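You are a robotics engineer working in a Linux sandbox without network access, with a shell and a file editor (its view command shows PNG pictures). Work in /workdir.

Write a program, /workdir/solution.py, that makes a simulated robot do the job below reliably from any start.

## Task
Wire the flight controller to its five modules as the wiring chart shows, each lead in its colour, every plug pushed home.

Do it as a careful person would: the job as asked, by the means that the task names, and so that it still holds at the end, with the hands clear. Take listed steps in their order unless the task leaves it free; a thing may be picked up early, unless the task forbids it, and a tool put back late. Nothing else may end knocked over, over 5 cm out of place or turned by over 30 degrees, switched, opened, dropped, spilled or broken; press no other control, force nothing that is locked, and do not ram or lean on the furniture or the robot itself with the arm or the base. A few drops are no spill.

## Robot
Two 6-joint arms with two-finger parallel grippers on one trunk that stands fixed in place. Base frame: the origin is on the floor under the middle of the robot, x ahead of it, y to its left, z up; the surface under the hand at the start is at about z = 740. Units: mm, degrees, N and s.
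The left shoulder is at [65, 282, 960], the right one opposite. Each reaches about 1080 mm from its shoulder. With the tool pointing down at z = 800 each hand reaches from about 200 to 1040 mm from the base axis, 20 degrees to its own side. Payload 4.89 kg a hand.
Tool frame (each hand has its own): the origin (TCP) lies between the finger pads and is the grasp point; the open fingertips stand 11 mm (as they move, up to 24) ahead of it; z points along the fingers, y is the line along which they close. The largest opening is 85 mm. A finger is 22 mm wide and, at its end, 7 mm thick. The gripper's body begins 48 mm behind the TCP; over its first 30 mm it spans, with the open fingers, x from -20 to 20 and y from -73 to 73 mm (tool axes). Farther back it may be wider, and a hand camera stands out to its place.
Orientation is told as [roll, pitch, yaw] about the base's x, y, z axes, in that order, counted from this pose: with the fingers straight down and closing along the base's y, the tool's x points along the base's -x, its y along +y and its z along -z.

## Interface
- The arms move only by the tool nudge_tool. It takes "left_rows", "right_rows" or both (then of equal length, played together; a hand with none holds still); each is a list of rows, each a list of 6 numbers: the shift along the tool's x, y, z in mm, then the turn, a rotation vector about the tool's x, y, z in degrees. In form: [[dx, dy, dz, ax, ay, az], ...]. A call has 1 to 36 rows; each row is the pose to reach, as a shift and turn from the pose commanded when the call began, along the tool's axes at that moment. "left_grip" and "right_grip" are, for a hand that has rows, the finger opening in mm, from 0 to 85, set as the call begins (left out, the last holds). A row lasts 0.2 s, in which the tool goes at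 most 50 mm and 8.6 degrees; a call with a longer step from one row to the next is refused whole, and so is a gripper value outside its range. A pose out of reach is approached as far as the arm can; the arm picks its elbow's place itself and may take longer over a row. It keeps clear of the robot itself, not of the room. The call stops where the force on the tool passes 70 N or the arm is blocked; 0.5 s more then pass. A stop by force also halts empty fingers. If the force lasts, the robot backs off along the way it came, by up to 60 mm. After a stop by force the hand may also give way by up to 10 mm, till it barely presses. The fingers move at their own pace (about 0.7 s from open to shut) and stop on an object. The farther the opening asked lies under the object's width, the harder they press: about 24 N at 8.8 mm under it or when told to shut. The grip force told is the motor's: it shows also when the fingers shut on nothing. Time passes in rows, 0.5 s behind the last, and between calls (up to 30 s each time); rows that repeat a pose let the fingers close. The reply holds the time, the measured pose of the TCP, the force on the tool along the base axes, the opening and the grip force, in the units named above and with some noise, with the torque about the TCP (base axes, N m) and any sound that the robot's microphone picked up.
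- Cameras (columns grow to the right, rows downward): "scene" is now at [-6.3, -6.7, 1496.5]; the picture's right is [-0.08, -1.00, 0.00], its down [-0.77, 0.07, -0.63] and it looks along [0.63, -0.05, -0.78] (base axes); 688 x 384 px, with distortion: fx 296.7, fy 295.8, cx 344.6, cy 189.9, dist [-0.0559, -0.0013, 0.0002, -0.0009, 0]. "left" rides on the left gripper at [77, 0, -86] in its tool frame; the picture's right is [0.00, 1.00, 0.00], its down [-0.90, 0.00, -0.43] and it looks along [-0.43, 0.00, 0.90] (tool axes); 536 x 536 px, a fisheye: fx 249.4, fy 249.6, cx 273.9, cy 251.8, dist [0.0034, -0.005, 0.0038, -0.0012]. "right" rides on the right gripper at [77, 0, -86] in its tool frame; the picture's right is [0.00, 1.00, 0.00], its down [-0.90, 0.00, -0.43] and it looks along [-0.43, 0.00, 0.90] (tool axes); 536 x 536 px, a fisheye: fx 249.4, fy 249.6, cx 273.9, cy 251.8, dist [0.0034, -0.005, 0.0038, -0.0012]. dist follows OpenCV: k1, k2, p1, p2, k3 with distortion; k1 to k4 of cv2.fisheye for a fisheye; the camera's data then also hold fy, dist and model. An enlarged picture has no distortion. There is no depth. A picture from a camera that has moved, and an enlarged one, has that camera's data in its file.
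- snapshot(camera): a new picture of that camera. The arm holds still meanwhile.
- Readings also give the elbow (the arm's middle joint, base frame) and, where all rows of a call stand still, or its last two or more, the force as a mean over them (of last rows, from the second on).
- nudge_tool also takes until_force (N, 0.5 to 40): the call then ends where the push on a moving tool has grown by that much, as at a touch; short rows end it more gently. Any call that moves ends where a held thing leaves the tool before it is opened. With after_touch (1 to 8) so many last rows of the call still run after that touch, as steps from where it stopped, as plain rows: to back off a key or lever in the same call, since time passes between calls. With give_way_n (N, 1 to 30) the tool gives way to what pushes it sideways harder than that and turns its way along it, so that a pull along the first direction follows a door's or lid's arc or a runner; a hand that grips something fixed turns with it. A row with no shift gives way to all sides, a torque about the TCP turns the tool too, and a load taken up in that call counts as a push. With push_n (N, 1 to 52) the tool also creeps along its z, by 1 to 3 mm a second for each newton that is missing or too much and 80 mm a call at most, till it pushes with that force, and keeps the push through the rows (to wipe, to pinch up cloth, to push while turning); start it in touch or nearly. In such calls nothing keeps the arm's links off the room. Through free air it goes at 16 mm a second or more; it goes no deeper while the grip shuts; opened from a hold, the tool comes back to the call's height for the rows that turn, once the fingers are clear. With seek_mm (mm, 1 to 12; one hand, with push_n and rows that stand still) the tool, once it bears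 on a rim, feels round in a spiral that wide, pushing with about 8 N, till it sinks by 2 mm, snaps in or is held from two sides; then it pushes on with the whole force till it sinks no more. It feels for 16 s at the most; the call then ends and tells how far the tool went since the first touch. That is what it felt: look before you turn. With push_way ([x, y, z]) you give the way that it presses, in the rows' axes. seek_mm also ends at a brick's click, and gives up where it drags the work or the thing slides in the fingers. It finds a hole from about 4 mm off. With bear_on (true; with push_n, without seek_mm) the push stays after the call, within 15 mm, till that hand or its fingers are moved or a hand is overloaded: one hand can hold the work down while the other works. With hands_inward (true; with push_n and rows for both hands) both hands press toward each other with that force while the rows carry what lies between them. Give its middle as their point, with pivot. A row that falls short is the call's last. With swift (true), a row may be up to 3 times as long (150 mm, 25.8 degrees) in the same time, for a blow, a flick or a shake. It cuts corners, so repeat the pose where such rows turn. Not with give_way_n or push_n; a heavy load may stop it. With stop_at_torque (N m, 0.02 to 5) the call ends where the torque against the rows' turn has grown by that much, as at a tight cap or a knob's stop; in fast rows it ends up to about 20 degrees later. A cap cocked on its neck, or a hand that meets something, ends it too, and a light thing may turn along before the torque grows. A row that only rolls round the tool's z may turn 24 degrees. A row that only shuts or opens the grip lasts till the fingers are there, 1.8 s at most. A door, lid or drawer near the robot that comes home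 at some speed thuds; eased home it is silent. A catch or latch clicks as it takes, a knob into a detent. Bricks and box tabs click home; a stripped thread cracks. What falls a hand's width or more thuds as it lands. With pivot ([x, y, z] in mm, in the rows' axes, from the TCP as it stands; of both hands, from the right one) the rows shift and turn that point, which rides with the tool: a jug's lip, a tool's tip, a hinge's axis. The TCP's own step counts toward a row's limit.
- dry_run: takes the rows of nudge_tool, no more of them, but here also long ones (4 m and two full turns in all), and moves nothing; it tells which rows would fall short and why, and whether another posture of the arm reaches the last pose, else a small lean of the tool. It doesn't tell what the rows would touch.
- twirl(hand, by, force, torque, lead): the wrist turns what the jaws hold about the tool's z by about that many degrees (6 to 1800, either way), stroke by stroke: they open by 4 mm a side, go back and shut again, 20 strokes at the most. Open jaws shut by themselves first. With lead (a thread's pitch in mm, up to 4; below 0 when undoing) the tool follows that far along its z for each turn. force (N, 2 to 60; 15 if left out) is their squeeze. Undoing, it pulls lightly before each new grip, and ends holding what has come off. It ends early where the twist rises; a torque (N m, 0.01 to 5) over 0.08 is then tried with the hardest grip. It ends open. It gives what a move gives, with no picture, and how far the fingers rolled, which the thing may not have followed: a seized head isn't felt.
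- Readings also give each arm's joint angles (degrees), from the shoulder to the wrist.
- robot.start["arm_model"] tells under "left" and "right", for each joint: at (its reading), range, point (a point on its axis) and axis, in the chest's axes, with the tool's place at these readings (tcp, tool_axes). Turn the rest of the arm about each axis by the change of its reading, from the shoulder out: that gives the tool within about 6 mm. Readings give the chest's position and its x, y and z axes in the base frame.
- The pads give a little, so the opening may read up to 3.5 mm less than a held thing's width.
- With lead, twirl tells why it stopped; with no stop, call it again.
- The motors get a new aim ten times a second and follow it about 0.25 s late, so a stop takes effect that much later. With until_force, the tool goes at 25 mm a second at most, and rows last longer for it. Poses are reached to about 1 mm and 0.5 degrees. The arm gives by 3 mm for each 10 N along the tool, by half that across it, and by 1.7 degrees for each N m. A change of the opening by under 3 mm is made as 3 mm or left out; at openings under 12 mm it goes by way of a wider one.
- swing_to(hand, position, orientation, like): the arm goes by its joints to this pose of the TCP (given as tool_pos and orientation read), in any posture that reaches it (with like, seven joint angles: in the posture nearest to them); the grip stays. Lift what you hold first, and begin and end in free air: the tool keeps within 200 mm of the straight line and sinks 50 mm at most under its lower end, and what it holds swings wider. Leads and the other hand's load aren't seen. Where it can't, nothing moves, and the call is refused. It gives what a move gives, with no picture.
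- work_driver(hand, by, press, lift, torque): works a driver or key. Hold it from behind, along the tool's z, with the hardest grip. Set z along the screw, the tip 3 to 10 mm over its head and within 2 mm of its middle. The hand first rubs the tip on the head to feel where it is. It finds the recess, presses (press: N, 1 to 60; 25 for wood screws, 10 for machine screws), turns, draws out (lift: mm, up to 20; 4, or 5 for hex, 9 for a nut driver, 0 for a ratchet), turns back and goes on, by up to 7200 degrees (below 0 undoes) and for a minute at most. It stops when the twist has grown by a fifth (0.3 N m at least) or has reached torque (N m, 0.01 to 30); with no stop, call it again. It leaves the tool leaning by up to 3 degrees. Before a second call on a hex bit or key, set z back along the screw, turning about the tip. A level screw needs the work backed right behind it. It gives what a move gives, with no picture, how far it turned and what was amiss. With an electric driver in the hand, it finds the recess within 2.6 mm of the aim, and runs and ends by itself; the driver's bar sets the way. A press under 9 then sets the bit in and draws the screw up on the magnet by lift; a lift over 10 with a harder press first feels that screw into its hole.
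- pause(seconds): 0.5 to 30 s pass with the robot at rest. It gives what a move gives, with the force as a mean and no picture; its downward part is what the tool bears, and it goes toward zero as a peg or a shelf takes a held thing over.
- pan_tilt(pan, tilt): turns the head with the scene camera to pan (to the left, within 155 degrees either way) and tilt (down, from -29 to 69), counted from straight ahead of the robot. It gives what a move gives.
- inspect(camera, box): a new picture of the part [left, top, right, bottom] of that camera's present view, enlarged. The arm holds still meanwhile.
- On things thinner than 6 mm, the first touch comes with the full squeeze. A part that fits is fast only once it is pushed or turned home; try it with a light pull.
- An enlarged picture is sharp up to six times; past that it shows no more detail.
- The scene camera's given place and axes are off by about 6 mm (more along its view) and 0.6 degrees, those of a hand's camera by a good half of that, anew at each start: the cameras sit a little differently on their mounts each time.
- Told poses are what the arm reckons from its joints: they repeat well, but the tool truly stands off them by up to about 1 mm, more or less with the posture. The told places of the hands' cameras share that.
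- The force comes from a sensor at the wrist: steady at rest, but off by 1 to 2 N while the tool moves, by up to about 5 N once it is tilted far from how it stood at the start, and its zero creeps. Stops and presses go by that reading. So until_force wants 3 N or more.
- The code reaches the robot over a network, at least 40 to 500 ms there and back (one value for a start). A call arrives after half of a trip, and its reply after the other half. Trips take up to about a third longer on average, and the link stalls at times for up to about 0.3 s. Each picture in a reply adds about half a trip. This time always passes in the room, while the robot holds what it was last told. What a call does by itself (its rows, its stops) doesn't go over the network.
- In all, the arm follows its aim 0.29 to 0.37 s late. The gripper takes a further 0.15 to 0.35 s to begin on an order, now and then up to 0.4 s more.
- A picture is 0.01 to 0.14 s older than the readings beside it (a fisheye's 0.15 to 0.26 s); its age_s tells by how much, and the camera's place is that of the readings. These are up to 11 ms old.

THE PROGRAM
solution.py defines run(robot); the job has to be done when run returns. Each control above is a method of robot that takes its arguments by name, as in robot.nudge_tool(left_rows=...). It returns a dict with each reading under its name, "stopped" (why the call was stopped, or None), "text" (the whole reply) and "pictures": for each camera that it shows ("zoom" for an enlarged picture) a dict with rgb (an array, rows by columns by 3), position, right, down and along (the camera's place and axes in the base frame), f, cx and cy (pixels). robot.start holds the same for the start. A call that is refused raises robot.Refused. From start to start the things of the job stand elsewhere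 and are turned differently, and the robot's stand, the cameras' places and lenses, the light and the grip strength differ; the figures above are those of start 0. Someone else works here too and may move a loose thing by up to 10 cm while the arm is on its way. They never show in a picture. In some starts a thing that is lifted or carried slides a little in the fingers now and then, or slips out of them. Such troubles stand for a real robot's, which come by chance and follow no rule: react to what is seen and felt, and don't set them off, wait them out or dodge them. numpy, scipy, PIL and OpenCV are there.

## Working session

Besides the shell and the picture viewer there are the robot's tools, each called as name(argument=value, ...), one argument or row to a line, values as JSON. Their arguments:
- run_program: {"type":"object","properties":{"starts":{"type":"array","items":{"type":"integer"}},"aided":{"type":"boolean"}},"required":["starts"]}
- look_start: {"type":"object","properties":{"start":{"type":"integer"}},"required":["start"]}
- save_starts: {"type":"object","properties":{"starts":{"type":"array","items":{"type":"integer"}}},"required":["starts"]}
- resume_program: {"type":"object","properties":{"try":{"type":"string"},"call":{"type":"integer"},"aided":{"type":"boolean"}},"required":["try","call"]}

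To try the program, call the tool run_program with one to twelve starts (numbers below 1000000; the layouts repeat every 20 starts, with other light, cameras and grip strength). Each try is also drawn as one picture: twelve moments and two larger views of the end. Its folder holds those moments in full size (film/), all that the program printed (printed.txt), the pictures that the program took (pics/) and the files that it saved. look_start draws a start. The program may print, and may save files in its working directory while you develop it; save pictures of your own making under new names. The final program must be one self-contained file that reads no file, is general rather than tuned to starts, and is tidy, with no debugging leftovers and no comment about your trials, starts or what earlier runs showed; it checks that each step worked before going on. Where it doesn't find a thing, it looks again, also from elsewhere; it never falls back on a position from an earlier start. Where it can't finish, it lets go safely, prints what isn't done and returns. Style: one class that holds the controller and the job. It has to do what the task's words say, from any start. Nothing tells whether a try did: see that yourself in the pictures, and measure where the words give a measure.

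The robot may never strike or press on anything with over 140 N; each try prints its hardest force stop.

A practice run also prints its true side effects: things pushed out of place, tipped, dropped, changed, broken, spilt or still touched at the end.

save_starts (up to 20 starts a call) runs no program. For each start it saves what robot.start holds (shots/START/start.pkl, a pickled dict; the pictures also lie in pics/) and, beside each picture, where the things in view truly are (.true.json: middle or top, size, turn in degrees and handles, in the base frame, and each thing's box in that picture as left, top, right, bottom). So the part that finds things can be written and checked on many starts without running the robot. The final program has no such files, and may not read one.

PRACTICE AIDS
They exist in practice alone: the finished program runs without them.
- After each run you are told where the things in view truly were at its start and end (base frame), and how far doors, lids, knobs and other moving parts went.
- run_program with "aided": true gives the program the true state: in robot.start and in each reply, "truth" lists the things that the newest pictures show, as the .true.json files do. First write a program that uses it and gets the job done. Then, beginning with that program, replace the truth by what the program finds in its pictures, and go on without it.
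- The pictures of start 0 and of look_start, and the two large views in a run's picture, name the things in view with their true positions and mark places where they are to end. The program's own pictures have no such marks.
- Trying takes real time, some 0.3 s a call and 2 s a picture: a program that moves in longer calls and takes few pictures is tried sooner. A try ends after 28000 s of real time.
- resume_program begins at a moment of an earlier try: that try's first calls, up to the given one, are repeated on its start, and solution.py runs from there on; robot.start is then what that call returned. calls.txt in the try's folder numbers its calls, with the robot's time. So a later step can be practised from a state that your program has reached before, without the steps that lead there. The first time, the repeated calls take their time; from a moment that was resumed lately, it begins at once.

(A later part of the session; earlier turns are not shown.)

```bash
cd /workdir && cat src/a_head.py src/b_geo.py src/c_board.py src/c_chart.py
```

```text
"""Wires the flight controller to its five modules as the chart shows.

One hand picks a lead up by a plug and lets it hang, the other hand takes the hanging plug, and each
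hand then pushes its plug home, steered by its own camera.  Lengths are in mm, angles in degrees.
A pose is the six numbers x, y, z, roll, pitch, yaw.
"""
import itertools
from types import SimpleNamespace

import cv2
import numpy as np
from scipy.optimize import least_squares, linear_sum_assignment
from scipy.spatial.transform import Rotation

UP = np.array([0.0, 0.0, 1.0])
SIDE = {"left": 1, "right": -1}
OTHER = {"left": "right", "right": "left"}
TABLE_HEIGHT = 740.0

# The board's own frame: origin on the middle port, x to the back, y to the left, z up.
PORTS = np.array([[0.0, 72.0 - 36.0 * i, 0.0] for i in range(5)])
MODULES = np.array([[78.0, 144.0 - 72.0 * i, 0.0] for i in range(5)])
SOCKETS = np.vstack([PORTS, MODULES])
SOCKET_HEIGHT = 35.0
SOCKET_RADIUS = 7.6
BOARD_GUESS = np.array([700.0, 0.0, TABLE_HEIGHT + SOCKET_HEIGHT])  # the middle of the search for it
BOARD_BOXES = np.array([
    [[-43, -191, -99], [159, 191, -28]],  # plate
    [[-31, -92, -99], [27, 92, 0]],       # controller
    [[50, -169, -99], [93, 169, 0]],      # modules
    [[97, -170, -99], [152, 170, 20]],    # their domes and housings
    [[120, -172, -99], [132, -116, 71]],  # antennas
], float)

# The chart's own plane, x to the right and y down: the middles of its boxes and the ends of its lower edge.
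CHART_CELLS = np.array([[x, 46.0 * row] for x in (0.0, 270.0) for row in range(5)])
CHART_EDGE = np.array([[-75.0, 215.0], [345.0, 215.0]])
# The room that the leaning chart takes up, from the middle of its lower edge.
CHART_BOXES = np.array([[[45.0 * step - 8, -212, -99], [185, 212, 67 * (step + 1)]] for step in range(4)])

# A plug is told by its tip and by its axis, which runs from the tip to the cord.
PIN_LENGTH = 9.0
PLUG_WIDTH = 13.0
PLUG_LENGTH = 46.0
CORD_LENGTH = 350.0
CORD_BEND = 66.0     # about the length in which a hanging cord turns from its plug's way to straight down
HOLDING_PITCH = 55.0
HOLDING_YAW = 110.0  # of the left hand when the lead hangs from it
TAKING_YAW = -58.0   # and when it takes the hanging plug; together they set the twist that the cord gets

# The fingers hold a plug aslant, so that the camera sees it both on the table and over a socket.  On the table,
# each pitch has the fingers' lowest edge so far from the plug's tip; the first is best.
TABLE_GRASPS = [(55.0, 28.0), (35.0, 31.0), (10.0, 37.0)]
SLIDING_GRASP = TABLE_GRASPS[2]  # steep enough to slide in from the pin's end and push a neighbour aside
RUN_UP = 42.0
UPRIGHT_PITCH = -35.0
PAD_POINT = np.array([-1.0, 0.0, 15.0])
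UPRIGHT_GRIP = SimpleNamespace(tip=np.array([16.2, 0.0, 39.6]), axis=np.array([-0.574, 0.0, -0.819]))
FINGER_LENGTH = 24.0
LOWEST_EDGE = np.array([-11.0, 0.0, FINGER_LENGTH])
FINGER_TIPS = np.array([[x, y, FINGER_LENGTH] for x in (-11.0, 11.0) for y in (-20.0, 20.0)])
HAND_SPHERES = np.array([  # x, y, z and radius in the tool's frame
    [0, 13, 0, 12], [0, -13, 0, 12], [0, 24, -32, 16], [0, -24, -32, 16], [0, 30, -62, 24], [0, -30, -62, 24],
    [0, 0, -80, 38], [0, 0, -120, 45], [0, 0, -180, 48], [80, 0, -92, 25], [52, 0, -112, 24], [-50, 0, -100, 22],
], float)
ARM_RADIUS = 60.0

# The leads' colours as log(red / green) and log(blue / green), in a picture that shows the sockets' rims grey.
COLOURS = {"red": (0.92, -0.03), "yellow": (0.17, -1.05), "green": (-0.7, -0.46), "blue": (-0.46, 0.5),
           "white": (-0.01, -0.005)}

# Where to look for leads: camera, middle (x, y) and half size (x, y) in the board's frame; nearer looks come second.
SURVEYS = [[("scene", 45, 260, 305, 280), ("scene", 45, -260, 305, 280)],
           [("left", 150, 250, 200, 260), ("left", -120, 230, 180, 260),
            ("right", 150, -250, 200, 260), ("right", -120, -230, 180, 260)]]
PATIENCE = 12  # setbacks that one lead may have

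# ---------------------------------------------------------------- geometry and cameras

def unit(v):
    v = np.asarray(v, float)
    return v / np.maximum(np.linalg.norm(v, axis=-1, keepdims=True), 1e-9)


def dot(a, b):
    return (a * b).sum(-1)


def heading(yaw):
    return np.array([np.cos(np.radians(yaw)), np.sin(np.radians(yaw)), 0.0])


def azimuth(v):
    return float(np.degrees(np.arctan2(v[1], v[0])))


def turn_z(yaw):
    return Rotation.from_euler("z", yaw, degrees=True).as_matrix()


def axes_of(pose):
    """The tool's axes (columns) in a pose."""
    return Rotation.from_euler("xyz", np.asarray(pose)[..., -3:], degrees=True).as_matrix() * [-1.0, 1.0, -1.0]


def pose_with(tool_point, place, angles):
    """The pose with these angles in which a point of the tool is at a place."""
    return np.r_[place - axes_of(angles) @ tool_point, angles]


def carrying(grip, tip, yaw):
    """The pose in which a gripped plug stands upright with its tip at a place."""
    return pose_with(grip.tip, tip, [0.0, -np.degrees(np.arctan2(-grip.axis[0], -grip.axis[2])), yaw])


def finger_tips(pose):
    return pose[:3] + FINGER_TIPS @ axes_of(pose).T


def upright(tip):
    return SimpleNamespace(tip=tip, axis=UP)


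def shifted(pose, shift):
    return pose + np.r_[shift, 0, 0, 0]


def raised(pose, height):
    return shifted(pose, height * UP)


def drawn_back(pose, length):
    return shifted(pose, -length * axes_of(pose)[:, 2])


def wound(pose, joints, side):
    """The pose with whole turns added to its yaw, so that it agrees with the first and the last joint."""
    turns = np.round((side * (joints[-1] - joints[0]) - pose[5]) / 360)
    return np.r_[pose[:5], pose[5] + 360 * turns]


def rows_to(start, poses):
    turns = Rotation.from_matrix(axes_of(start).T @ axes_of(poses)).as_rotvec(degrees=True)
    return np.c_[(poses[:, :3] - start[:3]) @ axes_of(start), turns]


def corners(centre, half):
    return centre + np.array(list(itertools.product((-1, 1), repeat=3))) * half


def make_view(picture, error=np.zeros(6)):
    """A picture with its camera; error is the mount's shift and turn in the camera's own axes."""
    told = Rotation.from_matrix(np.c_[picture["right"], picture["down"], picture["along"]]).as_matrix()
    return SimpleNamespace(
        picture=picture, rgb=picture["rgb"], centre=np.array([picture["cx"], picture["cy"]]),
        focal=np.array([picture["f"], picture.get("fy", picture["f"])]),
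        model=picture.get("model"), dist=picture.get("dist"),
        position=picture["position"] + told @ error[:3],
        axes=told @ Rotation.from_rotvec(error[3:], degrees=True).as_matrix())


def project(view, points):
    """Pixels of points; those outside the lens's field land far off the picture."""
    q = (np.asarray(points, float) - view.position) @ view.axes
    side = np.maximum(np.hypot(q[..., 0], q[..., 1]), 1e-9)
    angle = np.arctan2(side, q[..., 2])
    radius = angle if view.model == "fisheye" else np.tan(np.minimum(angle, 1.4))
    if view.model is not None:
        terms = view.dist if view.model == "fisheye" else view.dist[:2]
        radius = radius * (1 + sum(k * radius ** (2 * i + 2) for i, k in enumerate(terms)))
        radius = np.where(angle < 1.06, radius, 9.0)
    return view.centre + view.focal * q[..., :2] * (radius / side)[..., None]


def rays(view, pixels):
    """Directions of pixels in an enlarged picture."""
    flat = (np.asarray(pixels, float) - view.centre) / view.focal
    return unit(np.concatenate([flat, np.ones_like(flat[..., :1])], -1) @ view.axes.T)


def on_level(view, pixels, height):
    way = rays(view, pixels)
    return view.position + way * ((height - view.position[2]) / way[..., 2:])


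def in_picture(view, pixels, margin=2):
    size = np.array(view.rgb.shape[1::-1])
    return ((pixels >= margin) & (pixels <= size - 1 - margin)).all(-1)


def sample(image, pixels):
    """The image's values at pixels of any shape."""
    flat = np.asarray(pixels, np.float32).reshape(-1, 2)
    padded = np.resize(flat, (-(-len(flat) // 512), 512, 2))
    values = cv2.remap(image, padded, None, cv2.INTER_LINEAR, borderMode=cv2.BORDER_REPLICATE)
    return values.reshape(-1, *image.shape[2:])[:len(flat)].reshape(np.shape(pixels)[:-1] + image.shape[2:])


def plan_grid(centre, yaw, half_x, half_y, step):
    """Points of a level patch, laid out as the robot sees it: rows from the back, columns from the left."""
    x, y = np.meshgrid(np.arange(half_x, -half_x - 1e-6, -step), np.arange(half_y, -half_y - 1e-6, -step),
                       indexing="ij")
    return centre + x[..., None] * heading(yaw) + y[..., None] * heading(yaw + 90)


def rectify(view, points):
    """What the picture shows at a grid of points, and where it shows anything."""
    pixels = project(view, points)
    image = view.rgb.astype(np.float32)
    middle = tuple(n // 2 for n in pixels.shape[:2])
    spacing = np.linalg.norm(pixels[middle] - pixels[middle[0] - 1, middle[1] - 1]) / np.sqrt(2)
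    if 1.3 < spacing < 30:
        image = cv2.GaussianBlur(image, (0, 0), 0.4 * spacing)
    return sample(image, pixels), in_picture(view, pixels)


# ---------------------------------------------------------------- the board

def find_board(view, centre, yaws, half_x, half_y, step):
    """Looks for the pattern of ten sockets; gives the board's origin, its yaw and the match (0 to 1)."""
    grid = plan_grid(centre, 0, half_x + 150, half_y + 190, step)
    image, seen = rectify(view, grid)
    n = int(11.5 / step)
    r = np.hypot(*np.mgrid[-n:n + 1, -n:n + 1]) * step
    ring = cv2.GaussianBlur(((r > 3.2) & (r < SOCKET_RADIUS)).astype(np.float32), (0, 0), 0.7)
    grey = np.log(image[..., 0] + 20)
    match = cv2.matchTemplate(cv2.copyMakeBorder(grey, n, n, n, n, cv2.BORDER_REPLICATE), ring,
                              cv2.TM_CCOEFF_NORMED)
    match = cv2.dilate(np.maximum(match, 0) * seen, np.ones((3, 3))).astype(np.float32)
    match = cv2.GaussianBlur(match, (0, 0), 0.8)
    best = (None, 0.0, 0.0)
    for yaw in yaws:
        total = np.zeros_like(match)
        for x, y, _ in SOCKETS @ turn_z(yaw).T / step:
            total += cv2.warpAffine(match, np.float32([[1, 0, y], [0, 1, x]]), match.shape[::-1])
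        peak = np.unravel_index(total.argmax(), total.shape)
        if total[peak] / len(SOCKETS) > best[2]:
            best = (grid[peak], float(yaw), float(total[peak]) / len(SOCKETS))
    return best


def socket_rim(view, centre, reach=3.0):
    """Fits the bright ring of a socket near centre; gives its middle, or None."""
    grey = cv2.GaussianBlur(view.rgb[..., 0].astype(np.float32), (0, 0), 0.7)
    angles = np.linspace(0, 2 * np.pi, 48, endpoint=False)
    spokes = np.c_[np.cos(angles), np.sin(angles), 0 * angles]
    steps = np.linspace(-reach, reach, 25)
    shifts = np.array([[x, y, 0.0] for x in steps for y in steps])
    inner, outer = (sample(grey, project(view, centre + shifts[:, None] + (SOCKET_RADIUS + d) * spokes))
                    for d in (-0.7, 0.7))
    centre = centre + shifts[np.clip(np.log((inner + 20) / (outer + 20)), -0.3, 0.6).mean(1).argmax()]
    radius = SOCKET_RADIUS
    for width in (1.2, 0.8):
        radii = radius + np.linspace(-width, width, 33)
        pixels = project(view, centre + radii[:, None, None] * spokes)
        profile = sample(grey, pixels)
        fall = np.maximum(profile[:-1] - profile[1:], 0) ** 2 + 1e-9
        found = (fall * (radii[:-1, None] + radii[1:, None]) / 2).sum(0) / fall.sum(0)
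        good = in_picture(view, pixels).all(0) & (profile[0] + 20 > 1.15 * (profile[-1] + 20))
        terms = np.c_[spokes[:, :2], np.ones(len(spokes))]
        for limit in (0.6, 0.35, 0.25):
            if good.sum() < 28:
                return None
            fit = np.linalg.lstsq(terms[good], found[good], rcond=None)[0]
            good &= np.abs(terms @ fit - found) < limit
        centre, radius = centre + [fit[0], fit[1], 0], fit[2]
    if good.sum() < 28 or abs(radius - SOCKET_RADIUS) > 0.9:
        return None
    return centre


def adjust(sightings, origin, yaw):
    """Fits the board's origin and yaw and each camera's mount error to the sockets seen in several pictures."""
    cameras = ["scene", "left", "right"]
    spread = np.array([[6, 6, 9, 0.6, 0.6, 0.6]] + 2 * [[3.5, 3.5, 5, 0.35, 0.35, 0.35]]
                      + len(sightings) * [[0.4, 0.4, 0.4, 0.05, 0.05, 0.05]])

    def misfit(x):
        errors, sockets, rest = x[4:].reshape(-1, 6), x[:3] + SOCKETS @ turn_z(x[3]).T, []
        for sighting, own in zip(sightings, errors[3:]):
            view = make_view(sighting.view.picture, errors[cameras.index(sighting.camera)] + own)
            points = sockets[sighting.sockets]
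            scale = np.linalg.norm(points - view.position, axis=1, keepdims=True) / view.focal
            rest.append(((project(view, points) - sighting.pixels) * scale / 0.08).ravel())
        return np.concatenate(rest + [(errors / spread).ravel()])

    x = least_squares(misfit, np.r_[origin, yaw, np.zeros(spread.size)], max_nfev=12).x
    return x[:3], x[3], dict(zip(cameras, x[4:].reshape(-1, 6)))



# ---------------------------------------------------------------- the chart

def lettering(image):
    """The light writing in a dark patch, cut out and brought to one size and contrast."""
    grey = image[..., 0]
    x, y, width, height = cv2.boundingRect((grey > (grey.min() + grey.max()) / 2).astype(np.uint8))
    word = cv2.GaussianBlur(cv2.resize(grey[y:y + height + 1, x:x + width + 1], (64, 20)), (0, 0), 1.0)
    return unit((word - word.mean()).ravel())


def board_lettering(view, sockets, yaw):
    """The number or name that stands before each socket."""
    sizes = len(PORTS) * [(11.0, 12.0)] + len(MODULES) * [(8.0, 24.0)]
    return np.array([lettering(rectify(view, plan_grid(socket - 22 * heading(yaw), yaw, *size, 0.4))[0])
                     for socket, size in zip(sockets, sizes)])


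def chart_frame(image):
    """The mapping from the chart's own plane into a picture of about 1 mm a pixel, found from its dark boxes."""
    bright = image.max(-1)
    light = (bright > 0.55 * np.percentile(bright, 90)).astype(np.uint8)
    _, labels, stats, _ = cv2.connectedComponentsWithStats(light, connectivity=4)
    solid = ((light == 0) | (stats[labels, cv2.CC_STAT_AREA] < 700)).astype(np.uint8)
    found = []
    for narrowest, widest in ((21, 75), (61, 170)):
        opened = cv2.morphologyEx(solid, cv2.MORPH_OPEN, np.ones((17, narrowest)))
        count, labels, stats, centres = cv2.connectedComponentsWithStats(opened)
        found += sorted((centres[i] for i in range(1, count) if stats[i, cv2.CC_STAT_WIDTH] < widest
                         and stats[i, cv2.CC_STAT_AREA] > 45 * narrowest and light[labels == i].mean() > 0.12),
                        key=lambda centre: centre[1])[:len(PORTS)]
    if len(found) < len(CHART_CELLS):
        return None
    frame = cv2.findHomography(CHART_CELLS, np.array(found))[0]
    if frame is None or np.abs(cv2.perspectiveTransform(CHART_CELLS[None], frame) - found).max() > 4:
        return None
    return frame


def read_chart(view, plane, names):
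    """Each colour's two sockets, and the ends of the chart's lower edge; plane is a grid near the chart's face."""
    frame = chart_frame(rectify(view, plane)[0])
    if frame is None:
        return None

    def places(spots):
        return sample(plane.astype(np.float32), cv2.perspectiveTransform(spots, frame))

    def patch(centre, half_width, half_height):
        spots = np.stack(np.meshgrid(np.arange(-half_width, half_width, 0.5),
                                     np.arange(-half_height, half_height, 0.5)), -1)
        return rectify(view, places(centre + spots))[0]

    rows = len(PORTS)
    words = np.array([lettering(patch(cell, 17 if i < rows else 50, 15)) for i, cell in enumerate(CHART_CELLS)])
    bands = np.array([chroma(np.median(patch(cell + [115, 8], 60, 3), axis=(0, 1))) for cell in CHART_CELLS[:rows]])
    hues = [unit(np.c_[tints, np.full(rows, 0.3)]) for tints in (bands, list(COLOURS.values()))]
    misfits = [1 - words[:rows] @ names[:rows].T, 1 - words[rows:] @ names[rows:].T, 1 - hues[0] @ hues[1].T]
    ports, modules, colours = picks = [linear_sum_assignment(misfit)[1] for misfit in misfits]
    if max(misfit[range(rows), pick].max() for misfit, pick in zip(misfits, picks)) > 0.3:
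        return None
    return SimpleNamespace(
        wanted={list(COLOURS)[c]: (int(p), rows + int(m)) for p, m, c in zip(ports, modules, colours)},
        edge=on_level(view, project(view, places(CHART_EDGE[None])[0]), TABLE_HEIGHT))
```

```bash
cd /workdir && cat src/d_arm.py src/e_plug.py
```

```text
# ---------------------------------------------------------------- the arms

def arm_geometry(model, chest, side):
    """The lengths of a six-joint arm whose second to fourth axes are parallel."""
    point, axis = np.array(model["point"]), unit(model["axis"])

    def across(v, *normals):
        return float(np.linalg.norm(v - sum(n * (v @ n) for n in normals)))

    return SimpleNamespace(
        side=side, base=point[0] + chest, limits=np.array(model["range"])[[0, 1, 3, 4, 5, 6]],
        upper=across(point[3] - point[1], axis[1]), fore=across(point[4] - point[3], axis[1]),
        wrist=across(point[6] - point[4], axis[1], axis[6]), offset=(point[5] - point[0]) @ axis[1],
        hand=abs((np.array(model["tcp"]) - point[5]) @ axis[6]))


def posture(arm, position, axes):
    """Elbow-up joints for tool poses, how many degrees they keep off their limits, and points along the arm."""
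    z = axes[..., 2]
    wrist = position - arm.hand * z
    w = wrist - arm.base
    swing = np.arctan2(w[..., 1], w[..., 0]) - np.arcsin(np.clip(arm.offset / np.hypot(w[..., 0], w[..., 1]), -1, 1))
    out = np.stack([np.cos(swing), np.sin(swing), 0 * swing], -1)
    normal = np.cross(UP, out)
    link = unit(np.cross(z, normal))
    ahead, high = dot(w - arm.wrist * link, out), (w - arm.wrist * link)[..., 2]
    elbow = np.arccos(np.clip((ahead ** 2 + high ** 2 - arm.upper ** 2 - arm.fore ** 2)
                              / (2 * arm.upper * arm.fore), -1, 1))
    shoulder = np.arctan2(ahead, high) - np.arctan2(arm.fore * np.sin(elbow), arm.upper + arm.fore * np.cos(elbow))
    joints = np.degrees(np.stack([
        -arm.side * swing, shoulder, elbow, shoulder + elbow - np.arctan2(-link[..., 2], dot(link, out)),
        np.arccos(-arm.side * dot(z, normal)),
        arm.side * np.arctan2(dot(np.cross(link, axes[..., 0]), z), -dot(link, axes[..., 0]))], -1))
    spare = np.minimum(joints - arm.limits[:, 0], arm.limits[:, 1] - joints).min(-1)
    spare = np.minimum(spare, np.minimum(joints[..., 2] - 12, 75 - np.abs(joints[..., 4] - 90)))
    bend = arm.base + arm.upper * (np.sin(shoulder)[..., None] * out + np.cos(shoulder)[..., None] * UP)
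    end = arm.base + ahead[..., None] * out + high[..., None] * UP
    points = [bend + (end - bend) * share for share in np.linspace(0, 1, 6)] + [wrist - arm.wrist * link, wrist]
    return SimpleNamespace(joints=joints, spare=spare, points=np.stack(points, -2))


def eased(shares):
    return shares * shares * (3 - 2 * shares)


def bezier(points, shares):
    points = np.array(points, float)[:, None]
    while len(points) > 1:
        points = points[:-1] + (points[1:] - points[:-1]) * shares[:, None]
    return points[0]


def box_clearance(points, boxes):
    """Distances of points from the nearest of some boxes, each given by its lowest and highest corner."""
    outside = np.maximum(boxes[:, 0] - points[..., None, :], points[..., None, :] - boxes[:, 1])
    return np.linalg.norm(np.maximum(outside, 0), axis=-1).min(-1, initial=999.0)

# ---------------------------------------------------------------- plugs in pictures

def chroma(rgb):
    level = np.log(np.asarray(rgb, np.float32) + 12)
    return level[..., ::2] - level[..., 1:2]


def colour_map(rgb, colour):
    """How much each pixel looks like a lead of this colour, from 0 to 1."""
    tint, own = chroma(rgb), np.float32(COLOURS[colour])
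    if colour == "white":
        return np.clip(1.8 - np.linalg.norm(tint - own, axis=-1) / 0.11, 0, 1)
    share = tint @ own / (own @ own)
    astray = np.linalg.norm(tint - share[..., None] * own, axis=-1)
    least = 0.5 if colour == "blue" else 0.3
    return np.clip((share - least) / 0.22, 0, 1) * np.clip(2 - astray / (0.1 + 0.15 * np.abs(share)), 0, 1)


def edge_map(rgb, blur):
    """Thin edges, each as its strength (0 to 1) times the cosine and the sine of twice its normal's angle."""
    level = cv2.GaussianBlur(rgb.astype(np.float32), (0, 0), blur)
    light = cv2.GaussianBlur(level, (0, 0), 5 * blur) + 20
    dx, dy = (cv2.Sobel(level, cv2.CV_32F, *order) * blur / 8 / light for order in ((1, 0), (0, 1)))
    double = np.stack([dot(dx, dx) - dot(dy, dy), 2 * dot(dx, dy)], -1)
    size = np.linalg.norm(double, axis=-1) ** 0.5 + 1e-6
    angle = np.arctan2(double[..., 1], double[..., 0]) / 2
    grid = np.stack(np.meshgrid(*map(np.arange, size.shape[::-1])), -1)
    step = 1.5 * blur * np.stack([np.cos(angle), np.sin(angle)], -1)
    ridge = np.maximum(size - (sample(size, grid + step) + sample(size, grid - step)) / 2, 0)
    return double * (ridge / (size + 0.05) * 1.5 / size ** 2)[..., None]


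def plug_model():
    """Lines and patches on a plug, as offsets along its axis, towards the camera and sideways."""
    def spots(along, radius, angle):
        along, radius, angle = np.broadcast_arrays(along, radius, np.radians(angle))
        return 0.99 * np.stack([along, radius * np.cos(angle), radius * np.sin(angle)], -1).reshape(-1, 3)

    def line(first, last):
        return spots(*np.linspace(first, last, 7).T)

    lines, weights = [], []
    for side in (-1, 1):
        for first, last, weight in (((2.2, 2.75), (6, 2.75), 1.0), ((0.1, 1.4), (1.6, 2.65), 0.5),
                                    ((10.2, 7.0), (16.3, 7.0), 1.0), ((17.5, 6.75), (36, 6.75), 1.0),
                                    ((39.5, 3.95), (48, 2.8), 1.0)):
            lines.append(line((*first, 87 * side), (*last, 87 * side)))
            weights.append(weight)
        for along, radius, reach, weight in ((0.05, 1.3, 50, 0.4), (9.3, 6.3, 60, 0.5), (10.0, 7.0, 70, 0.7),
                                             (16.6, 6.85, 70, 2.0), (36.6, 6.75, 70, 1.0), (37.8, 5.55, 60, 0.5),
                                             (37.9, 4.15, 70, 1.0), (48.2, 2.8, 50, 0.4)):
            lines.append(line((along, radius, 0), (along, radius, reach * side)))
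            weights.append(weight)
    return SimpleNamespace(
        lines=np.array(lines), weights=np.array(weights) / sum(weights),
        body=spots([[19], [23], [27], [31], [34]], 6.75, [-40, 0, 40]), ring=spots([[11.5], [14.5]], 7.0, [-35, 0, 35]),
        relief=spots([[40], [42], [44]], 3.5, [-25, 0, 25]), beside=spots([[19], [25], [31], [42]], 9.5, [-90, 90]))


PLUG = plug_model()


def plug_pixels(view, tips, axes, spots):
    """Pixels of the model's spots for many plugs."""
    sideways = unit(np.cross(axes, view.position - tips))
    frames = np.stack([axes, np.cross(sideways, axes), sideways], -2)
    return project(view, tips[:, None] + spots.reshape(-1, 3) @ frames).reshape(len(tips), *spots.shape[:-1], 2)


def plug_scorer(view, colour):
    """A function that tells, for many plugs, how well their colours agree with the picture."""
    rgb = cv2.GaussianBlur(view.rgb.astype(np.float32), (0, 0), 0.8)
    painted, bright = colour_map(rgb, colour).astype(np.float32), np.log(rgb.max(-1) + 10)

    def score(tips, axes):
        body, ring, relief, beside = (plug_pixels(view, tips, axes, spots)
                                      for spots in (PLUG.body, PLUG.ring, PLUG.relief, PLUG.beside))
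        darker = np.clip((sample(bright, body).mean(1, keepdims=True) - sample(bright, relief)) / 0.6, 0, 1)
        amiss = 0.5 * sample(painted, beside).mean(1) + 0.3 * (colour != "white") * sample(painted, ring).mean(1)
        return (sample(painted, body) * in_picture(view, body)).mean(1) * (0.5 + 0.5 * darker.mean(1)) * (1 - amiss)

    return score


def outline_score(view, edges, tips, axes):
    """How well the outlines of many plugs lie on the picture's edges."""
    pixels = plug_pixels(view, tips, axes, PLUG.lines)
    x, y = np.moveaxis(unit(np.diff(pixels, axis=2)), -1, 0)
    found = sample(edges, (pixels[:, :, 1:] + pixels[:, :, :-1]) / 2)
    return np.maximum((y * y - x * x) * found[..., 0] - 2 * x * y * found[..., 1], 0).mean(2) @ PLUG.weights


def fit_plug(view, colour, guess, shifts, turns):
    """The plug that suits the picture best; shifts and turns are the ways it may lie off the guess, one sigma long."""
    shifts, turns, middle = np.array(shifts, float), np.array(turns, float), guess.tip + 23 * guess.axis
    millimetre = view.focal[0] / np.linalg.norm(middle - view.position)
    edges = edge_map(view.rgb, max(0.9, 0.14 * millimetre))
    colours = plug_scorer(view, colour)
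    trust = 0.2 if colour == "white" else 1.0
    random = np.random.default_rng(0)

    def plugs(x):
        axes = Rotation.from_rotvec(x[:, len(shifts):] @ turns, degrees=True).apply(np.array(guess.axis))
        return middle + x[:, :len(shifts)] @ shifts - 23 * axes, axes

    def merit(x, blurred, gain):
        return trust * colours(*plugs(x)) + gain * outline_score(view, blurred, *plugs(x)) - 0.004 * dot(x, x)

    x = 1.2 * random.standard_normal((3000, len(shifts) + len(turns)))
    for blur, gain, rounds in ((0.7, 8, 14), (0.3, 5, 20), (0.1, 3, 20)):
        blurred = cv2.GaussianBlur(edges, (0, 0), blur * millimetre)
        x = x[np.argsort(-merit(x, blurred, gain))[:160]]
        merits = merit(x, blurred, gain)
        for _ in range(rounds):
            leader = x[np.argsort(-merits)[random.integers(25, size=len(x))]]
            trial = x + random.uniform(0.3, 0.9, (len(x), 1)) * (leader - x + random.permutation(x)
                                                                 - random.permutation(x))
            tried = merit(trial, blurred, gain)
            x, merits = np.where((tried > merits)[:, None], trial, x), np.maximum(tried, merits)
    tips, axes = plugs(x[[merits.argmax()]])
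    return SimpleNamespace(tip=tips[0], axis=axes[0], colour=colours(tips, axes)[0],
                           outline=outline_score(view, blurred, tips, axes)[0])


def leeway(kind, axes):
    """The shifts and turns by which a plug may be off its expected place; axes are those of the hand."""
    x, y, z = np.eye(3)
    return {"spotted": ([2 * x, 2 * y, 0.5 * z], [8 * z]),
            "lying": ([7 * x, 7 * y, 1.0 * z], [2.5 * x, 2.5 * y, 10 * z]),
            "swinging": (16 * np.eye(3), [4 * x, 4 * y]),
            "hanging": (3 * np.eye(3), [2 * x, 2 * y]),
            "seated": ([0.3 * x, 0.3 * y, 2.5 * z], [0.7 * x, 0.7 * y]),
            "held": (axes.T * [[3.0], [0.4], [3.0]], axes.T * [[0.6], [11.0], [0.6]])}[kind]


def spot_plugs(view, colour, places):
    """Plugs of one colour that lie level with their bodies at some of these places."""
    score = plug_scorer(view, colour)
    ways = np.array([heading(yaw) for yaw in range(0, 360, 15)])
    scores = np.array([score(places - 26.5 * way, np.tile(way, (len(places), 1))) for way in ways])
    plugs = []
    while scores.max() > 0.58 and len(plugs) < 6:
        way, place = np.unravel_index(scores.argmax(), scores.shape)
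        guess = SimpleNamespace(tip=places[place] - 26.5 * ways[way], axis=ways[way])
        plugs.append(fit_plug(view, colour, guess, *leeway("spotted", np.eye(3))))
        scores[:, np.linalg.norm(places - places[place], axis=1) < 12] = 0
    return [plug for plug in plugs if plug.colour > 0.76 and plug.outline > 0.13]


def best_pair(plugs):
    """The two clearest plugs that are not the same one."""
    plugs = sorted(plugs, key=lambda plug: -plug.colour - 3 * plug.outline)
    return plugs[:1] + [plug for plug in plugs[1:]
                        if np.linalg.norm(plug.tip - plugs[0].tip + 23 * (plug.axis - plugs[0].axis)) > 12][:1]


def unbroken(painted, grid, plugs):
    """Whether a cord shows all the way between two plugs, as it does where no other lies across it."""
    labels = cv2.connectedComponents((painted > 0.5).astype(np.uint8))[1]
    first, second = (set(labels[np.linalg.norm(grid - plug.tip - 56 * plug.axis, axis=-1) < 7]) for plug in plugs)
    return bool(first & second - {0})


def bare_table(image, seen):
    """The pixels that have the picture's prevailing colour."""
    tint = chroma(image)
    return np.linalg.norm(tint - np.median(tint[seen], axis=0), axis=-1) < 0.2


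def clutter(view, middle, way, width):
    """How much of the ground that the fingers sweep, on both sides of a thing so wide, is taken up (0 to 1)."""
    image, seen = rectify(view, plan_grid(middle, azimuth(way), 50, 50, 1.0))
    along, across = np.abs(np.mgrid[-50:51, -50:51])
    return 1 - float(bare_table(image, seen)[(along < 16) & (across > width / 2 + 5) & (across < 21)].mean())


def cord_stretches(painted, grid):
    """Places on long, thin lines of a colour, each with the line's way."""
    _, labels, stats, _ = cv2.connectedComponentsWithStats((painted > 0.5).astype(np.uint8))
    points, stretches = grid[(labels > 0) & (stats[labels, cv2.CC_STAT_AREA] > 150)], []
    for point in points[::20]:
        near = points[np.linalg.norm(points - point, axis=1) < 14]
        _, spread, ways = np.linalg.svd(near - near.mean(0), full_matrices=False)
        if len(near) > 25 and spread[1] < 0.33 * spread[0]:
            stretches.append(SimpleNamespace(middle=near.mean(0), way=ways[0]))
    return stretches
```

```bash
cd /workdir && cat src/m_ctl.py src/n_setup.py src/o_find.py
```

```text
# ---------------------------------------------------------------- the controller and the job

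class Wiring:
    """Drives the robot through the job.  A step that goes wrong raises RuntimeError, and run() takes it up."""

    def __init__(self, robot):
        self.robot = robot
        self.reading = robot.start
        chest = np.array(robot.start["chest position"])
        self.arms = {hand: arm_geometry(robot.start["arm_model"][hand], chest, SIDE[hand]) for hand in SIDE}
        self.wide = dict(robot.start["pictures"])
        self.start_pose = {hand: self.pose(hand) for hand in SIDE}
        self.aim = dict(self.start_pose)  # the poses last asked for
        self.error = {camera: np.zeros(6) for camera in self.wide}
        self.balance = {camera: np.ones(3) for camera in self.wide}  # gains that undo a colour cast
        self.origin, self.yaw = BOARD_GUESS, 0.0
        self.chart = None       # its lower edge
        self.wanted = {}        # colour: its port and its module, in the order of work
        self.seated = {}        # socket: the colour of the plug in it
        self.unchecked = set()  # sockets whose plugs were not seen to be home since a hand worked near them
        self.doubted = set()    # sockets whose plugs may well have been pulled out again
        self.lead = None        # the colour in work
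        self.held = {}          # hand: its plug, in the tool's frame
        self.spoiled = set()    # hands whose grip is of no more use
        self.loose_end = None   # about where the plug is that no hand holds
        self.tried = []         # places where a hand went to take something, twice if it got nothing
        self.awkward = []       # sockets and yaws at which a plug did not go home
        self.setbacks = dict.fromkeys([None, *COLOURS], 0)

    # ------------------------------------------------------------ moving

    def pose(self, hand):
        """The tool's pose, with the yaw counted the way the wrist is wound."""
        pose = np.r_[self.reading[hand + "_tool_pos"], self.reading[hand + "_orientation"]]
        return wound(pose, self.reading[hand + "_joint angles"], SIDE[hand])

    def force(self, hand):
        return np.array(self.reading[hand + "_wrist_force"])

    def gap(self, hand):
        return self.reading[hand + "_finger_gap"]

    def heard(self, sound):
        return any(line.startswith("heard") and sound in line for line in self.reading["text"].splitlines())

    def nudge(self, paths, grip=None, guard=None):
        """Plays a row for each pose; raises if a plug has left the fingers meanwhile."""
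        orders = {"until_force": guard} if guard else {}
        for hand, poses in paths.items():
            orders[hand + "_rows"] = rows_to(self.aim[hand], poses).tolist()
            if grip is not None:
                orders[hand + "_grip"] = grip
        self.reading = self.robot.nudge_tool(**orders)
        for hand, poses in paths.items():
            self.aim[hand] = self.pose(hand) if self.reading["stopped"] else poses[-1]
        if self.heard("pop"):
            self.doubted = self.doubted | set(self.seated)
        lost = [hand for hand in self.held if self.gap(hand) < 0.8 * PLUG_WIDTH]
        for hand in lost:
            self.part_with(hand)
        if lost:
            raise RuntimeError("a plug slipped out of the fingers")
        if self.reading["stopped"] and not guard:
            raise RuntimeError("a move was stopped: " + self.reading["stopped"])

    def route(self, hand, poses):
        """A path, as a function of its share, that ends in the last pose and is bent towards the others.

        Where it would leave the arm's reach or come near something, it is bowed out of the way, and the tool may
        be set upright in its middle.
        """
        points = [self.aim[hand]] + [self.wound(hand, pose) for pose in np.atleast_2d(poses)]
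        inward = heading(azimuth(self.arms[hand].base - points[-1][:3]))
        pitch = bezier(points, np.array([0.5]))[0, 4]

        def bowed(bow):
            return lambda shares: bezier(points, shares) + np.outer(np.sin(np.pi * shares), bow)

        def lack(path):
            return sum(max(enough - self.room(hand, pose), 0) for pose in path(np.linspace(0, 1, 24)[1:]))

        enough = np.clip(min(self.room(hand, points[0]), self.room(hand, points[-1])), -20, 0) - 3
        paths = [bowed(np.r_[near * inward + high * UP, 0, tilt, 0]) for tilt in (0, -pitch / 2, -pitch)
                 for near, high in ((0, 0), (0, 60), (80, 0), (80, 80), (160, 30), (240, 30), (-80, 0), (0, -60))]
        return next((path for path in paths if not lack(path)), None) or min(paths, key=lack)

    def glide(self, goals, speed=240.0, grip=None):
        """Takes hands along their routes, with a gentle start and stop."""
        paths, count, fine = {}, 2.0, np.linspace(0, 1, 50)
        for hand, poses in goals.items():
            pose, aim = self.pose(hand), self.aim[hand]
            self.aim[hand] = np.where(np.abs(pose - aim) > 0.7, pose, aim)
            paths[hand] = self.route(hand, poses)
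            steps = np.diff(paths[hand](eased(fine)), axis=0) * len(fine)
            count = max(count, np.linalg.norm(steps[:, :3], axis=1).max() / (0.2 * speed),
                        np.linalg.norm(steps[:, 3:], axis=1).max() / 7.5)
        shares = np.r_[eased(np.linspace(0, 1, int(count) + 2)[1:]), 1]
        for part in np.array_split(shares, -(-len(shares) // 36)):
            self.nudge({hand: path(part) for hand, path in paths.items()}, grip)
            if any(np.linalg.norm((self.pose(hand) - self.aim[hand])[:3]) > 15 for hand in paths):
                raise RuntimeError("a move fell short")

    def creep(self, hand, shift, speed, guard=None):
        """Shifts a hand's aim at an even pace; with a guard, only till the push has grown by so many newtons."""
        count = int(np.clip(np.ceil(np.linalg.norm(shift) / (0.2 * speed)), 1, 35))
        shares = np.r_[np.arange(1, count + 1), count] / count
        self.nudge({hand: bezier([self.aim[hand], shifted(self.aim[hand], shift)], shares)}, guard=guard)
        return not self.reading["stopped"]

    def set_fingers(self, hand, opening):
        if hand in self.held:
            self.part_with(hand)
        self.nudge({hand: np.tile(self.aim[hand], (3, 1))}, opening)

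    def wound(self, hand, pose):
        return wound(pose, posture(self.arms[hand], pose[:3], axes_of(pose)).joints, SIDE[hand])

    def way_up(self, hand):
        """A pose above the hand by which it leaves the table, if it is still near it."""
        return raised(self.pose(hand), np.clip(self.table + 300 - self.pose(hand)[2], 0, 100))

    def park(self):
        """Takes the empty hands back, up and out to their own sides."""
        goals = {}
        for hand, side in SIDE.items():
            pose, parking = self.pose(hand), np.array([450.0, 450.0 * side, 1060.0, 0.0, 0.0, 0.0])
            if hand not in self.held and np.linalg.norm(pose - parking) > 20:
                if self.gap(hand) < 20:
                    self.set_fingers(hand, 24)
                back = drawn_back(pose, np.clip(1060 - pose[2], 0, 120))
                goals[hand] = [raised(back, np.clip(1060 - back[2], 0, 100)), parking]
        if goals:
            self.glide(goals)

    # ------------------------------------------------------------ places

    @property
    def table(self):
        return self.origin[2] - SOCKET_HEIGHT

    def from_board(self, points):
        return self.origin + np.asarray(points, float) @ turn_z(self.yaw).T

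    def on_board(self, points):
        return (points - self.origin) @ turn_z(self.yaw)

    def home(self, socket):
        """A plug as it stands when it is home in this socket."""
        return upright(self.from_board(SOCKETS[socket]) - PIN_LENGTH * UP)

    def plug_boxes(self, height, but=None):
        sockets = SOCKETS[[socket for socket in self.seated if socket != but]]
        return sockets.reshape(-1, 1, 3) + [[-7, -7, 0], [7, 7, height]]

    def clearance(self, points, but=None):
        """How far points are from the chart, the board and the plugs in all sockets but one."""
        clear = box_clearance(self.on_board(points), np.vstack([BOARD_BOXES, self.plug_boxes(55, but)]))
        if self.chart is None:
            return clear
        on_chart = (points - self.chart.mean(0)) @ turn_z(azimuth(self.chart[0] - self.chart[1]) - 90)
        return np.minimum(clear, box_clearance(on_chart, CHART_BOXES))

    def room(self, hand, pose, but=None):
        """How far hand and arm keep from the table and what stands on it; far below 0 for a pose out of reach."""
        arm = posture(self.arms[hand], pose[:3], axes_of(pose))
        if arm.spare < 3:
            return -100.0
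        points = np.vstack([pose[:3] + HAND_SPHERES[:, :3] @ axes_of(pose).T, arm.points])
        radii = np.r_[HAND_SPHERES[:, 3], np.full(len(arm.points), ARM_RADIUS)]
        return float((np.minimum(self.clearance(points, but), points[:, 2] - self.table) - radii).min())

    def room_from_cords(self, pose, but):
        """How far the hand keeps from the cords that rise from the plugs in all sockets but one."""
        points = self.on_board(pose[:3] + HAND_SPHERES[:, :3] @ axes_of(pose).T)
        return float((box_clearance(points, self.plug_boxes(95, but)) - HAND_SPHERES[:, 3]).min())

    # ------------------------------------------------------------ looking

    def look(self, camera, points):
        """An enlarged picture that takes in these points, as far as the camera sees them."""
        view = make_view(self.wide[camera], self.error[camera])
        if camera in SIDE:
            then, now = self.start_pose[camera], self.pose(camera)
            turn = axes_of(now) @ axes_of(then).T
            view.position, view.axes = now[:3] + turn @ (view.position - then[:3]), turn @ view.axes
        size = np.array(view.rgb.shape[1::-1])
        pixels = np.clip(project(view, np.reshape(points, (-1, 3))), 0, size)
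        half = np.maximum(np.ptp(pixels, axis=0), size / 6) / 2
        middle = np.clip((pixels.min(0) + pixels.max(0)) / 2, half, size - half)
        box = [int(v) for v in np.r_[middle - half, middle + half]]
        picture = self.robot.inspect(camera=camera, box=box)["pictures"]["zoom"]
        rgb = np.minimum(picture["rgb"] * self.balance[camera], 255).round().astype(np.uint8)
        return make_view(dict(picture, rgb=rgb), self.error[camera])

    def show(self, hand, target, pitch, yaw, distance):
        """Takes a hand's camera to where it has a place on the board in clear view, if there is room for that."""
        spot = np.array([77.0, 0.0, -86.0]) + distance * unit([-0.15, 0, 1])
        pose = pose_with(spot, self.from_board(target), [0.0, pitch, self.yaw + yaw])
        if self.room(hand, pose) < 30:
            return False
        self.glide({hand: pose}, grip=60)
        return True

    def locate(self, camera, guess, kind, colour=None):
        """Measures a plug near its expected place, looking a second time more widely; None if it is not there."""
        shifts, turns = map(np.array, leeway(kind, axes_of(self.pose(camera)) if camera in SIDE else np.eye(3)))
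        for scale in (1.0, 1.8):
            half = 14 + 2.2 * scale * np.linalg.norm(shifts, axis=0)
            view = self.look(camera, corners(guess.tip + 23 * guess.axis, half + 8 * np.abs(guess.axis)))
            plug = fit_plug(view, colour or self.lead, guess, scale * shifts, scale * turns)
            if plug.colour > (0.3 if kind in ("held", "seated") else 0.65) and plug.outline > 0.14:
                return plug
        return None

    # ------------------------------------------------------------ the plug in a hand

    def held_plug(self, hand):
        pose, grip = self.pose(hand), self.held[hand]
        return SimpleNamespace(tip=pose[:3] + axes_of(pose) @ grip.tip, axis=axes_of(pose) @ grip.axis)

    def hold(self, hand, plug):
        pose = self.pose(hand)
        self.held[hand] = SimpleNamespace(tip=(plug.tip - pose[:3]) @ axes_of(pose), axis=plug.axis @ axes_of(pose))

    def part_with(self, hand):
        self.loose_end = self.held_plug(hand).tip
        self.spoiled.discard(hand)
        del self.held[hand]

    def close_on(self, hand, plug):
        """Shuts the fingers and checks that they hold the plug."""
        self.set_fingers(hand, 0)
        if abs(self.gap(hand) - PLUG_WIDTH) > 1.8:
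            raise RuntimeError("the fingers did not close on the plug")
        self.hold(hand, plug)
        self.held[hand].tip[1] = self.held[hand].axis[1] = 0.0  # the pads have drawn it into their middle
        self.held[hand].axis = unit(self.held[hand].axis)

    def measure_grip(self, hand):
        """Sees how the plug sits in the fingers now; tells whether it showed."""
        plug = self.locate(hand, self.held_plug(hand), "held")
        if plug:
            self.hold(hand, plug)
        return plug is not None

    def give_up_grip(self, hand, why):
        self.spoiled.add(hand)
        raise RuntimeError(why)

    # ------------------------------------------------------------ getting to know the place

    def set_up(self):
        """Finds the board, measures it and the cameras' mounts, and reads the chart."""
        self.park()
        sighting = self.find_the_board()
        self.calibrate([sighting])
        view = make_view(sighting.view.picture, self.error["scene"])
        chart = self.find_the_chart(board_lettering(view, self.from_board(SOCKETS), self.yaw))
        self.chart = chart.edge
        # The middle modules come first, so that a hand from the side never reaches over a plug.
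        self.wanted = dict(sorted(chart.wanted.items(), key=lambda lead: abs(SOCKETS[lead[1][1], 1] - 1)))

    def find_the_board(self):
        """Finds the board with the head's camera, turning the head if need be."""
        for head in (None, (0, 50), (25, 50), (-25, 50), (0, 35)):
            if head:
                self.reading = self.robot.pan_tilt(pan=head[0], tilt=head[1])
                self.wide["scene"] = self.robot.snapshot(camera="scene")["pictures"]["scene"]
            view = self.look("scene", corners(BOARD_GUESS, [300, 420, 0]))
            self.origin, self.yaw, _ = find_board(view, BOARD_GUESS, np.arange(-45.0, 46.0), 300, 350, 1.5)
            sighting = self.sight_board("scene")
            if sighting:
                return sighting
        raise RuntimeError("the board is not to be seen")

    def sight_board(self, camera):
        """Measures the sockets in a new picture, and the camera's colour cast on them; None if too few show."""
        view = self.look(camera, self.from_board(corners(np.array([30.0, 0.0, 0.0]), [65, 175, 0])))
        origin, yaw, match = find_board(view, self.origin, self.yaw + np.arange(-2.0, 2.1), 15, 15, 1.0)
        if match < 0.55:
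            return None
        rims = {i: socket_rim(view, origin + turn_z(yaw) @ socket) for i, socket in enumerate(SOCKETS)}
        sockets = [i for i in rims if rims[i] is not None]
        if len(sockets) < 6:
            return None
        middles = np.array([rims[i] for i in sockets])
        rings = middles[:, None] + [(SOCKET_RADIUS - 2) * heading(angle) for angle in range(0, 360, 15)]
        gains = self.balance[camera] / np.median(sample(view.rgb, project(view, rings)), axis=(0, 1))
        self.balance[camera] = gains / gains.min()
        return SimpleNamespace(camera=camera, view=view, sockets=sockets, pixels=project(view, middles))

    def calibrate(self, sightings):
        """Shows the board to both hands from three sides, and fits its place and the cameras' mounts to that."""
        for hand, side in SIDE.items():
            for pitch, yaw in ((40, 95), (-25, 0), (-35, -80)):
                if self.show(hand, [40, 30 * side, 0], pitch, yaw * side, 270):
                    sightings.append(self.sight_board(hand) or self.sight_board(hand))
            self.park()
        sightings = [sighting for sighting in sightings if sighting]
        if any(sum(sighting.camera == hand for sighting in sightings) < 2 for hand in SIDE):
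            raise RuntimeError("a hand's camera does not see the board")
        self.origin, self.yaw, self.error = adjust(sightings, self.origin, self.yaw)

    def find_the_chart(self, names):
        """Reads the chart that leans behind the board, with the head's camera or else with a hand's."""
        face = plan_grid(np.zeros(3), 0, 240, 400, 1.0) @ Rotation.from_euler("y", 57, degrees=True).as_matrix()
        for camera, y in (("scene", 0), ("scene", 150), ("scene", -150), ("left", 50), ("right", -50)):
            middle = np.array([330.0, y, 90.0])
            if camera in SIDE and not self.show(camera, middle, -50, 0, 520):
                continue
            plane = self.from_board(middle + face)
            chart = read_chart(self.look(camera, plane[::40, ::40]), plane, names)
            self.park()
            if chart:
                return chart
        raise RuntimeError("the chart cannot be read")

    # ------------------------------------------------------------ finding a lead

    def in_sight(self, view, places):
        """Which places on the table lie neither under nor behind the board or the chart."""
        ways = (view.position - places) / (view.position - places)[:, 2:]
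        heights = np.r_[0:60:6, 60:270:30][:, None]
        return self.clearance(places[:, None] + heights * ways[:, None]).min(1) > 1

    def survey(self, colours, camera, x, y, half_x, half_y):
        """Looks over a part of the table; gives, by colour, the plugs that lie there and stretches of cord."""
        plugs, cords = {colour: [] for colour in colours}, {colour: [] for colour in colours}
        middle = [x, y, 7 - SOCKET_HEIGHT]
        if camera in SIDE and not self.show(camera, middle, -10, 0, 430):
            return plugs, cords
        grid = plan_grid(self.from_board(middle), self.yaw, half_x, half_y, 1.5)
        view = self.look(camera, grid[::20, ::20])
        self.park()
        image, seen = rectify(view, grid)
        bright = image.max(-1)
        on_table = seen & (cv2.blur(bare_table(image, seen).astype(np.float32), (31, 31)) > 0.45)
        by_dark = cv2.erode(bright, np.ones((21, 21))) < 0.6 * cv2.blur(bright, (5, 5))
        likely = on_table & by_dark & (np.indices(seen.shape).sum(0) % 2 == 0)
        for colour in colours:
            painted = (colour_map(image, colour) * seen).astype(np.float32)
            if colour == "white":
                painted *= image.mean(-1) > 1.12 * cv2.medianBlur(image.mean(-1).astype(np.uint8), 51)
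            places = grid[likely & (cv2.blur(painted, (5, 5)) > 0.55)]
            places = places[self.in_sight(view, places)]
            plugs[colour] = pair = best_pair(spot_plugs(view, colour, places) if len(places) else [])
            for plug in pair:
                plug.covered = len(pair) == 2 and not unbroken(painted, grid, pair)
                plug.clutter = clutter(view, plug.tip + 36 * plug.axis, plug.axis, PLUG_WIDTH)
                plug.clutter_ahead = clutter(view, plug.tip - 14 * plug.axis, plug.axis, PLUG_WIDTH)
            for cord in cord_stretches(painted * on_table, grid):
                cord.middle = on_level(view, project(view, cord.middle), self.table + 2)
                if self.in_sight(view, cord.middle[None])[0]:
                    cord.clutter = clutter(view, cord.middle, cord.way, 4.0)
                    cords[colour].append(cord)
        return plugs, cords

    def times_tried(self, place):
        return sum(np.linalg.norm(place - other) < 12 for other in self.tried)

    def can_grasp(self, hand, pose):
        return min(self.clearance(finger_tips(pose)).min() - 1, self.room(hand, pose),
                   self.room(hand, raised(pose, 150))) > 0

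    def table_grasp(self, hand, plug, style):
        """The pose in which a hand takes a lying plug in one of the ways of TABLE_GRASPS."""
        pitch, along = style
        place = np.r_[(plug.tip + along * plug.axis)[:2], self.table + 1.0]
        return pose_with(LOWEST_EDGE, place, [0.0, pitch, azimuth(plug.axis)])

    def plug_grasps(self, colour, pair):
        """The ways to take a lead by a plug, each with its cost: early in the order, on top and lying free is best."""
        open_sockets = [socket for socket in self.wanted[colour] if socket not in self.seated]
        for plug, hand, style in itertools.product(pair, SIDE, TABLE_GRASPS):
            tries = self.times_tried(plug.tip)
            crowded = plug.clutter > 0.15 or tries > 1
            pose, run_up = self.table_grasp(hand, plug, style), RUN_UP * crowded
            if crowded and (tries > 3 or style != SLIDING_GRASP):
                continue
            if self.can_grasp(hand, pose) and self.can_grasp(hand, shifted(pose, -run_up * plug.axis)):
                cost = (20 * list(self.wanted).index(colour) + 30 * max(plug.covered, min(5 * plug.clutter, 1))
                        + 10 * plug.clutter + 40 * crowded * plug.clutter_ahead + 8 * tries
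                        + 12 * TABLE_GRASPS.index(style) + np.linalg.norm((pose[:3] - self.arms[hand].base)[:2]) / 100)
                if len(open_sockets) == 1:
                    cost -= self.way_in(hand, UPRIGHT_GRIP, open_sockets[0]).merit
                yield SimpleNamespace(colour=colour, hand=hand, plug=plug, style=style, run_up=run_up, cost=cost,
                                      far_end=pair[0].tip if plug is pair[-1] else pair[-1].tip)

    def cord_grasps(self, colour, cords, pair):
        """The ways to take a lead by its cord, each with its cost: near a plug and lying free is best."""
        for cord, hand, turn in itertools.product(cords, SIDE, (0, 180)):
            yaw = (azimuth(cord.way) + turn + 180) % 360 - 180
            pose = np.r_[cord.middle[:2], self.table + FINGER_LENGTH + 0.5, 0.0, 0.0, yaw]
            if not self.times_tried(cord.middle) and self.can_grasp(hand, pose):
                from_plug = min([np.linalg.norm(cord.middle - plug.tip) for plug in pair], default=0.0)
                cost = (100 * cord.clutter + from_plug / 20 - min(self.clearance(cord.middle), 60) / 5 + abs(yaw) / 90
                        + np.linalg.norm((pose[:3] - self.arms[hand].base)[:2]) / 100)
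                yield SimpleNamespace(colour=colour, hand=hand, cord=cord, pose=pose, cost=cost)

    def fetch_lead(self, colours):
        """Takes up the next lead by a plug that lies well; failing that, by its cord or by its seated plug."""
        plugs, cords = {colour: [] for colour in colours}, {colour: [] for colour in colours}
        for looks in SURVEYS:
            for look in looks:
                new_plugs, new_cords = self.survey(colours, *look)
                for colour in colours:
                    plugs[colour] = best_pair(plugs[colour] + new_plugs[colour])
                    cords[colour] += new_cords[colour]
            grasps = [grasp for colour in colours for grasp in self.plug_grasps(colour, plugs[colour])]
            if grasps:
                return self.pick_up(min(grasps, key=lambda grasp: grasp.cost))
        if self.ends_seated(colours[0]):
            return self.pull_out(self.reach_for(*self.ends_seated(colours[0])))
        grasps = [grasp for colour in colours for grasp in self.cord_grasps(colour, cords[colour], plugs[colour])]
        if grasps:
            return self.draw_out(min(grasps, key=lambda grasp: grasp.cost))
        self.lead = colours[0]
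        self.setbacks[self.lead] += 3
        raise RuntimeError("it lies nowhere that a hand can take it")
```

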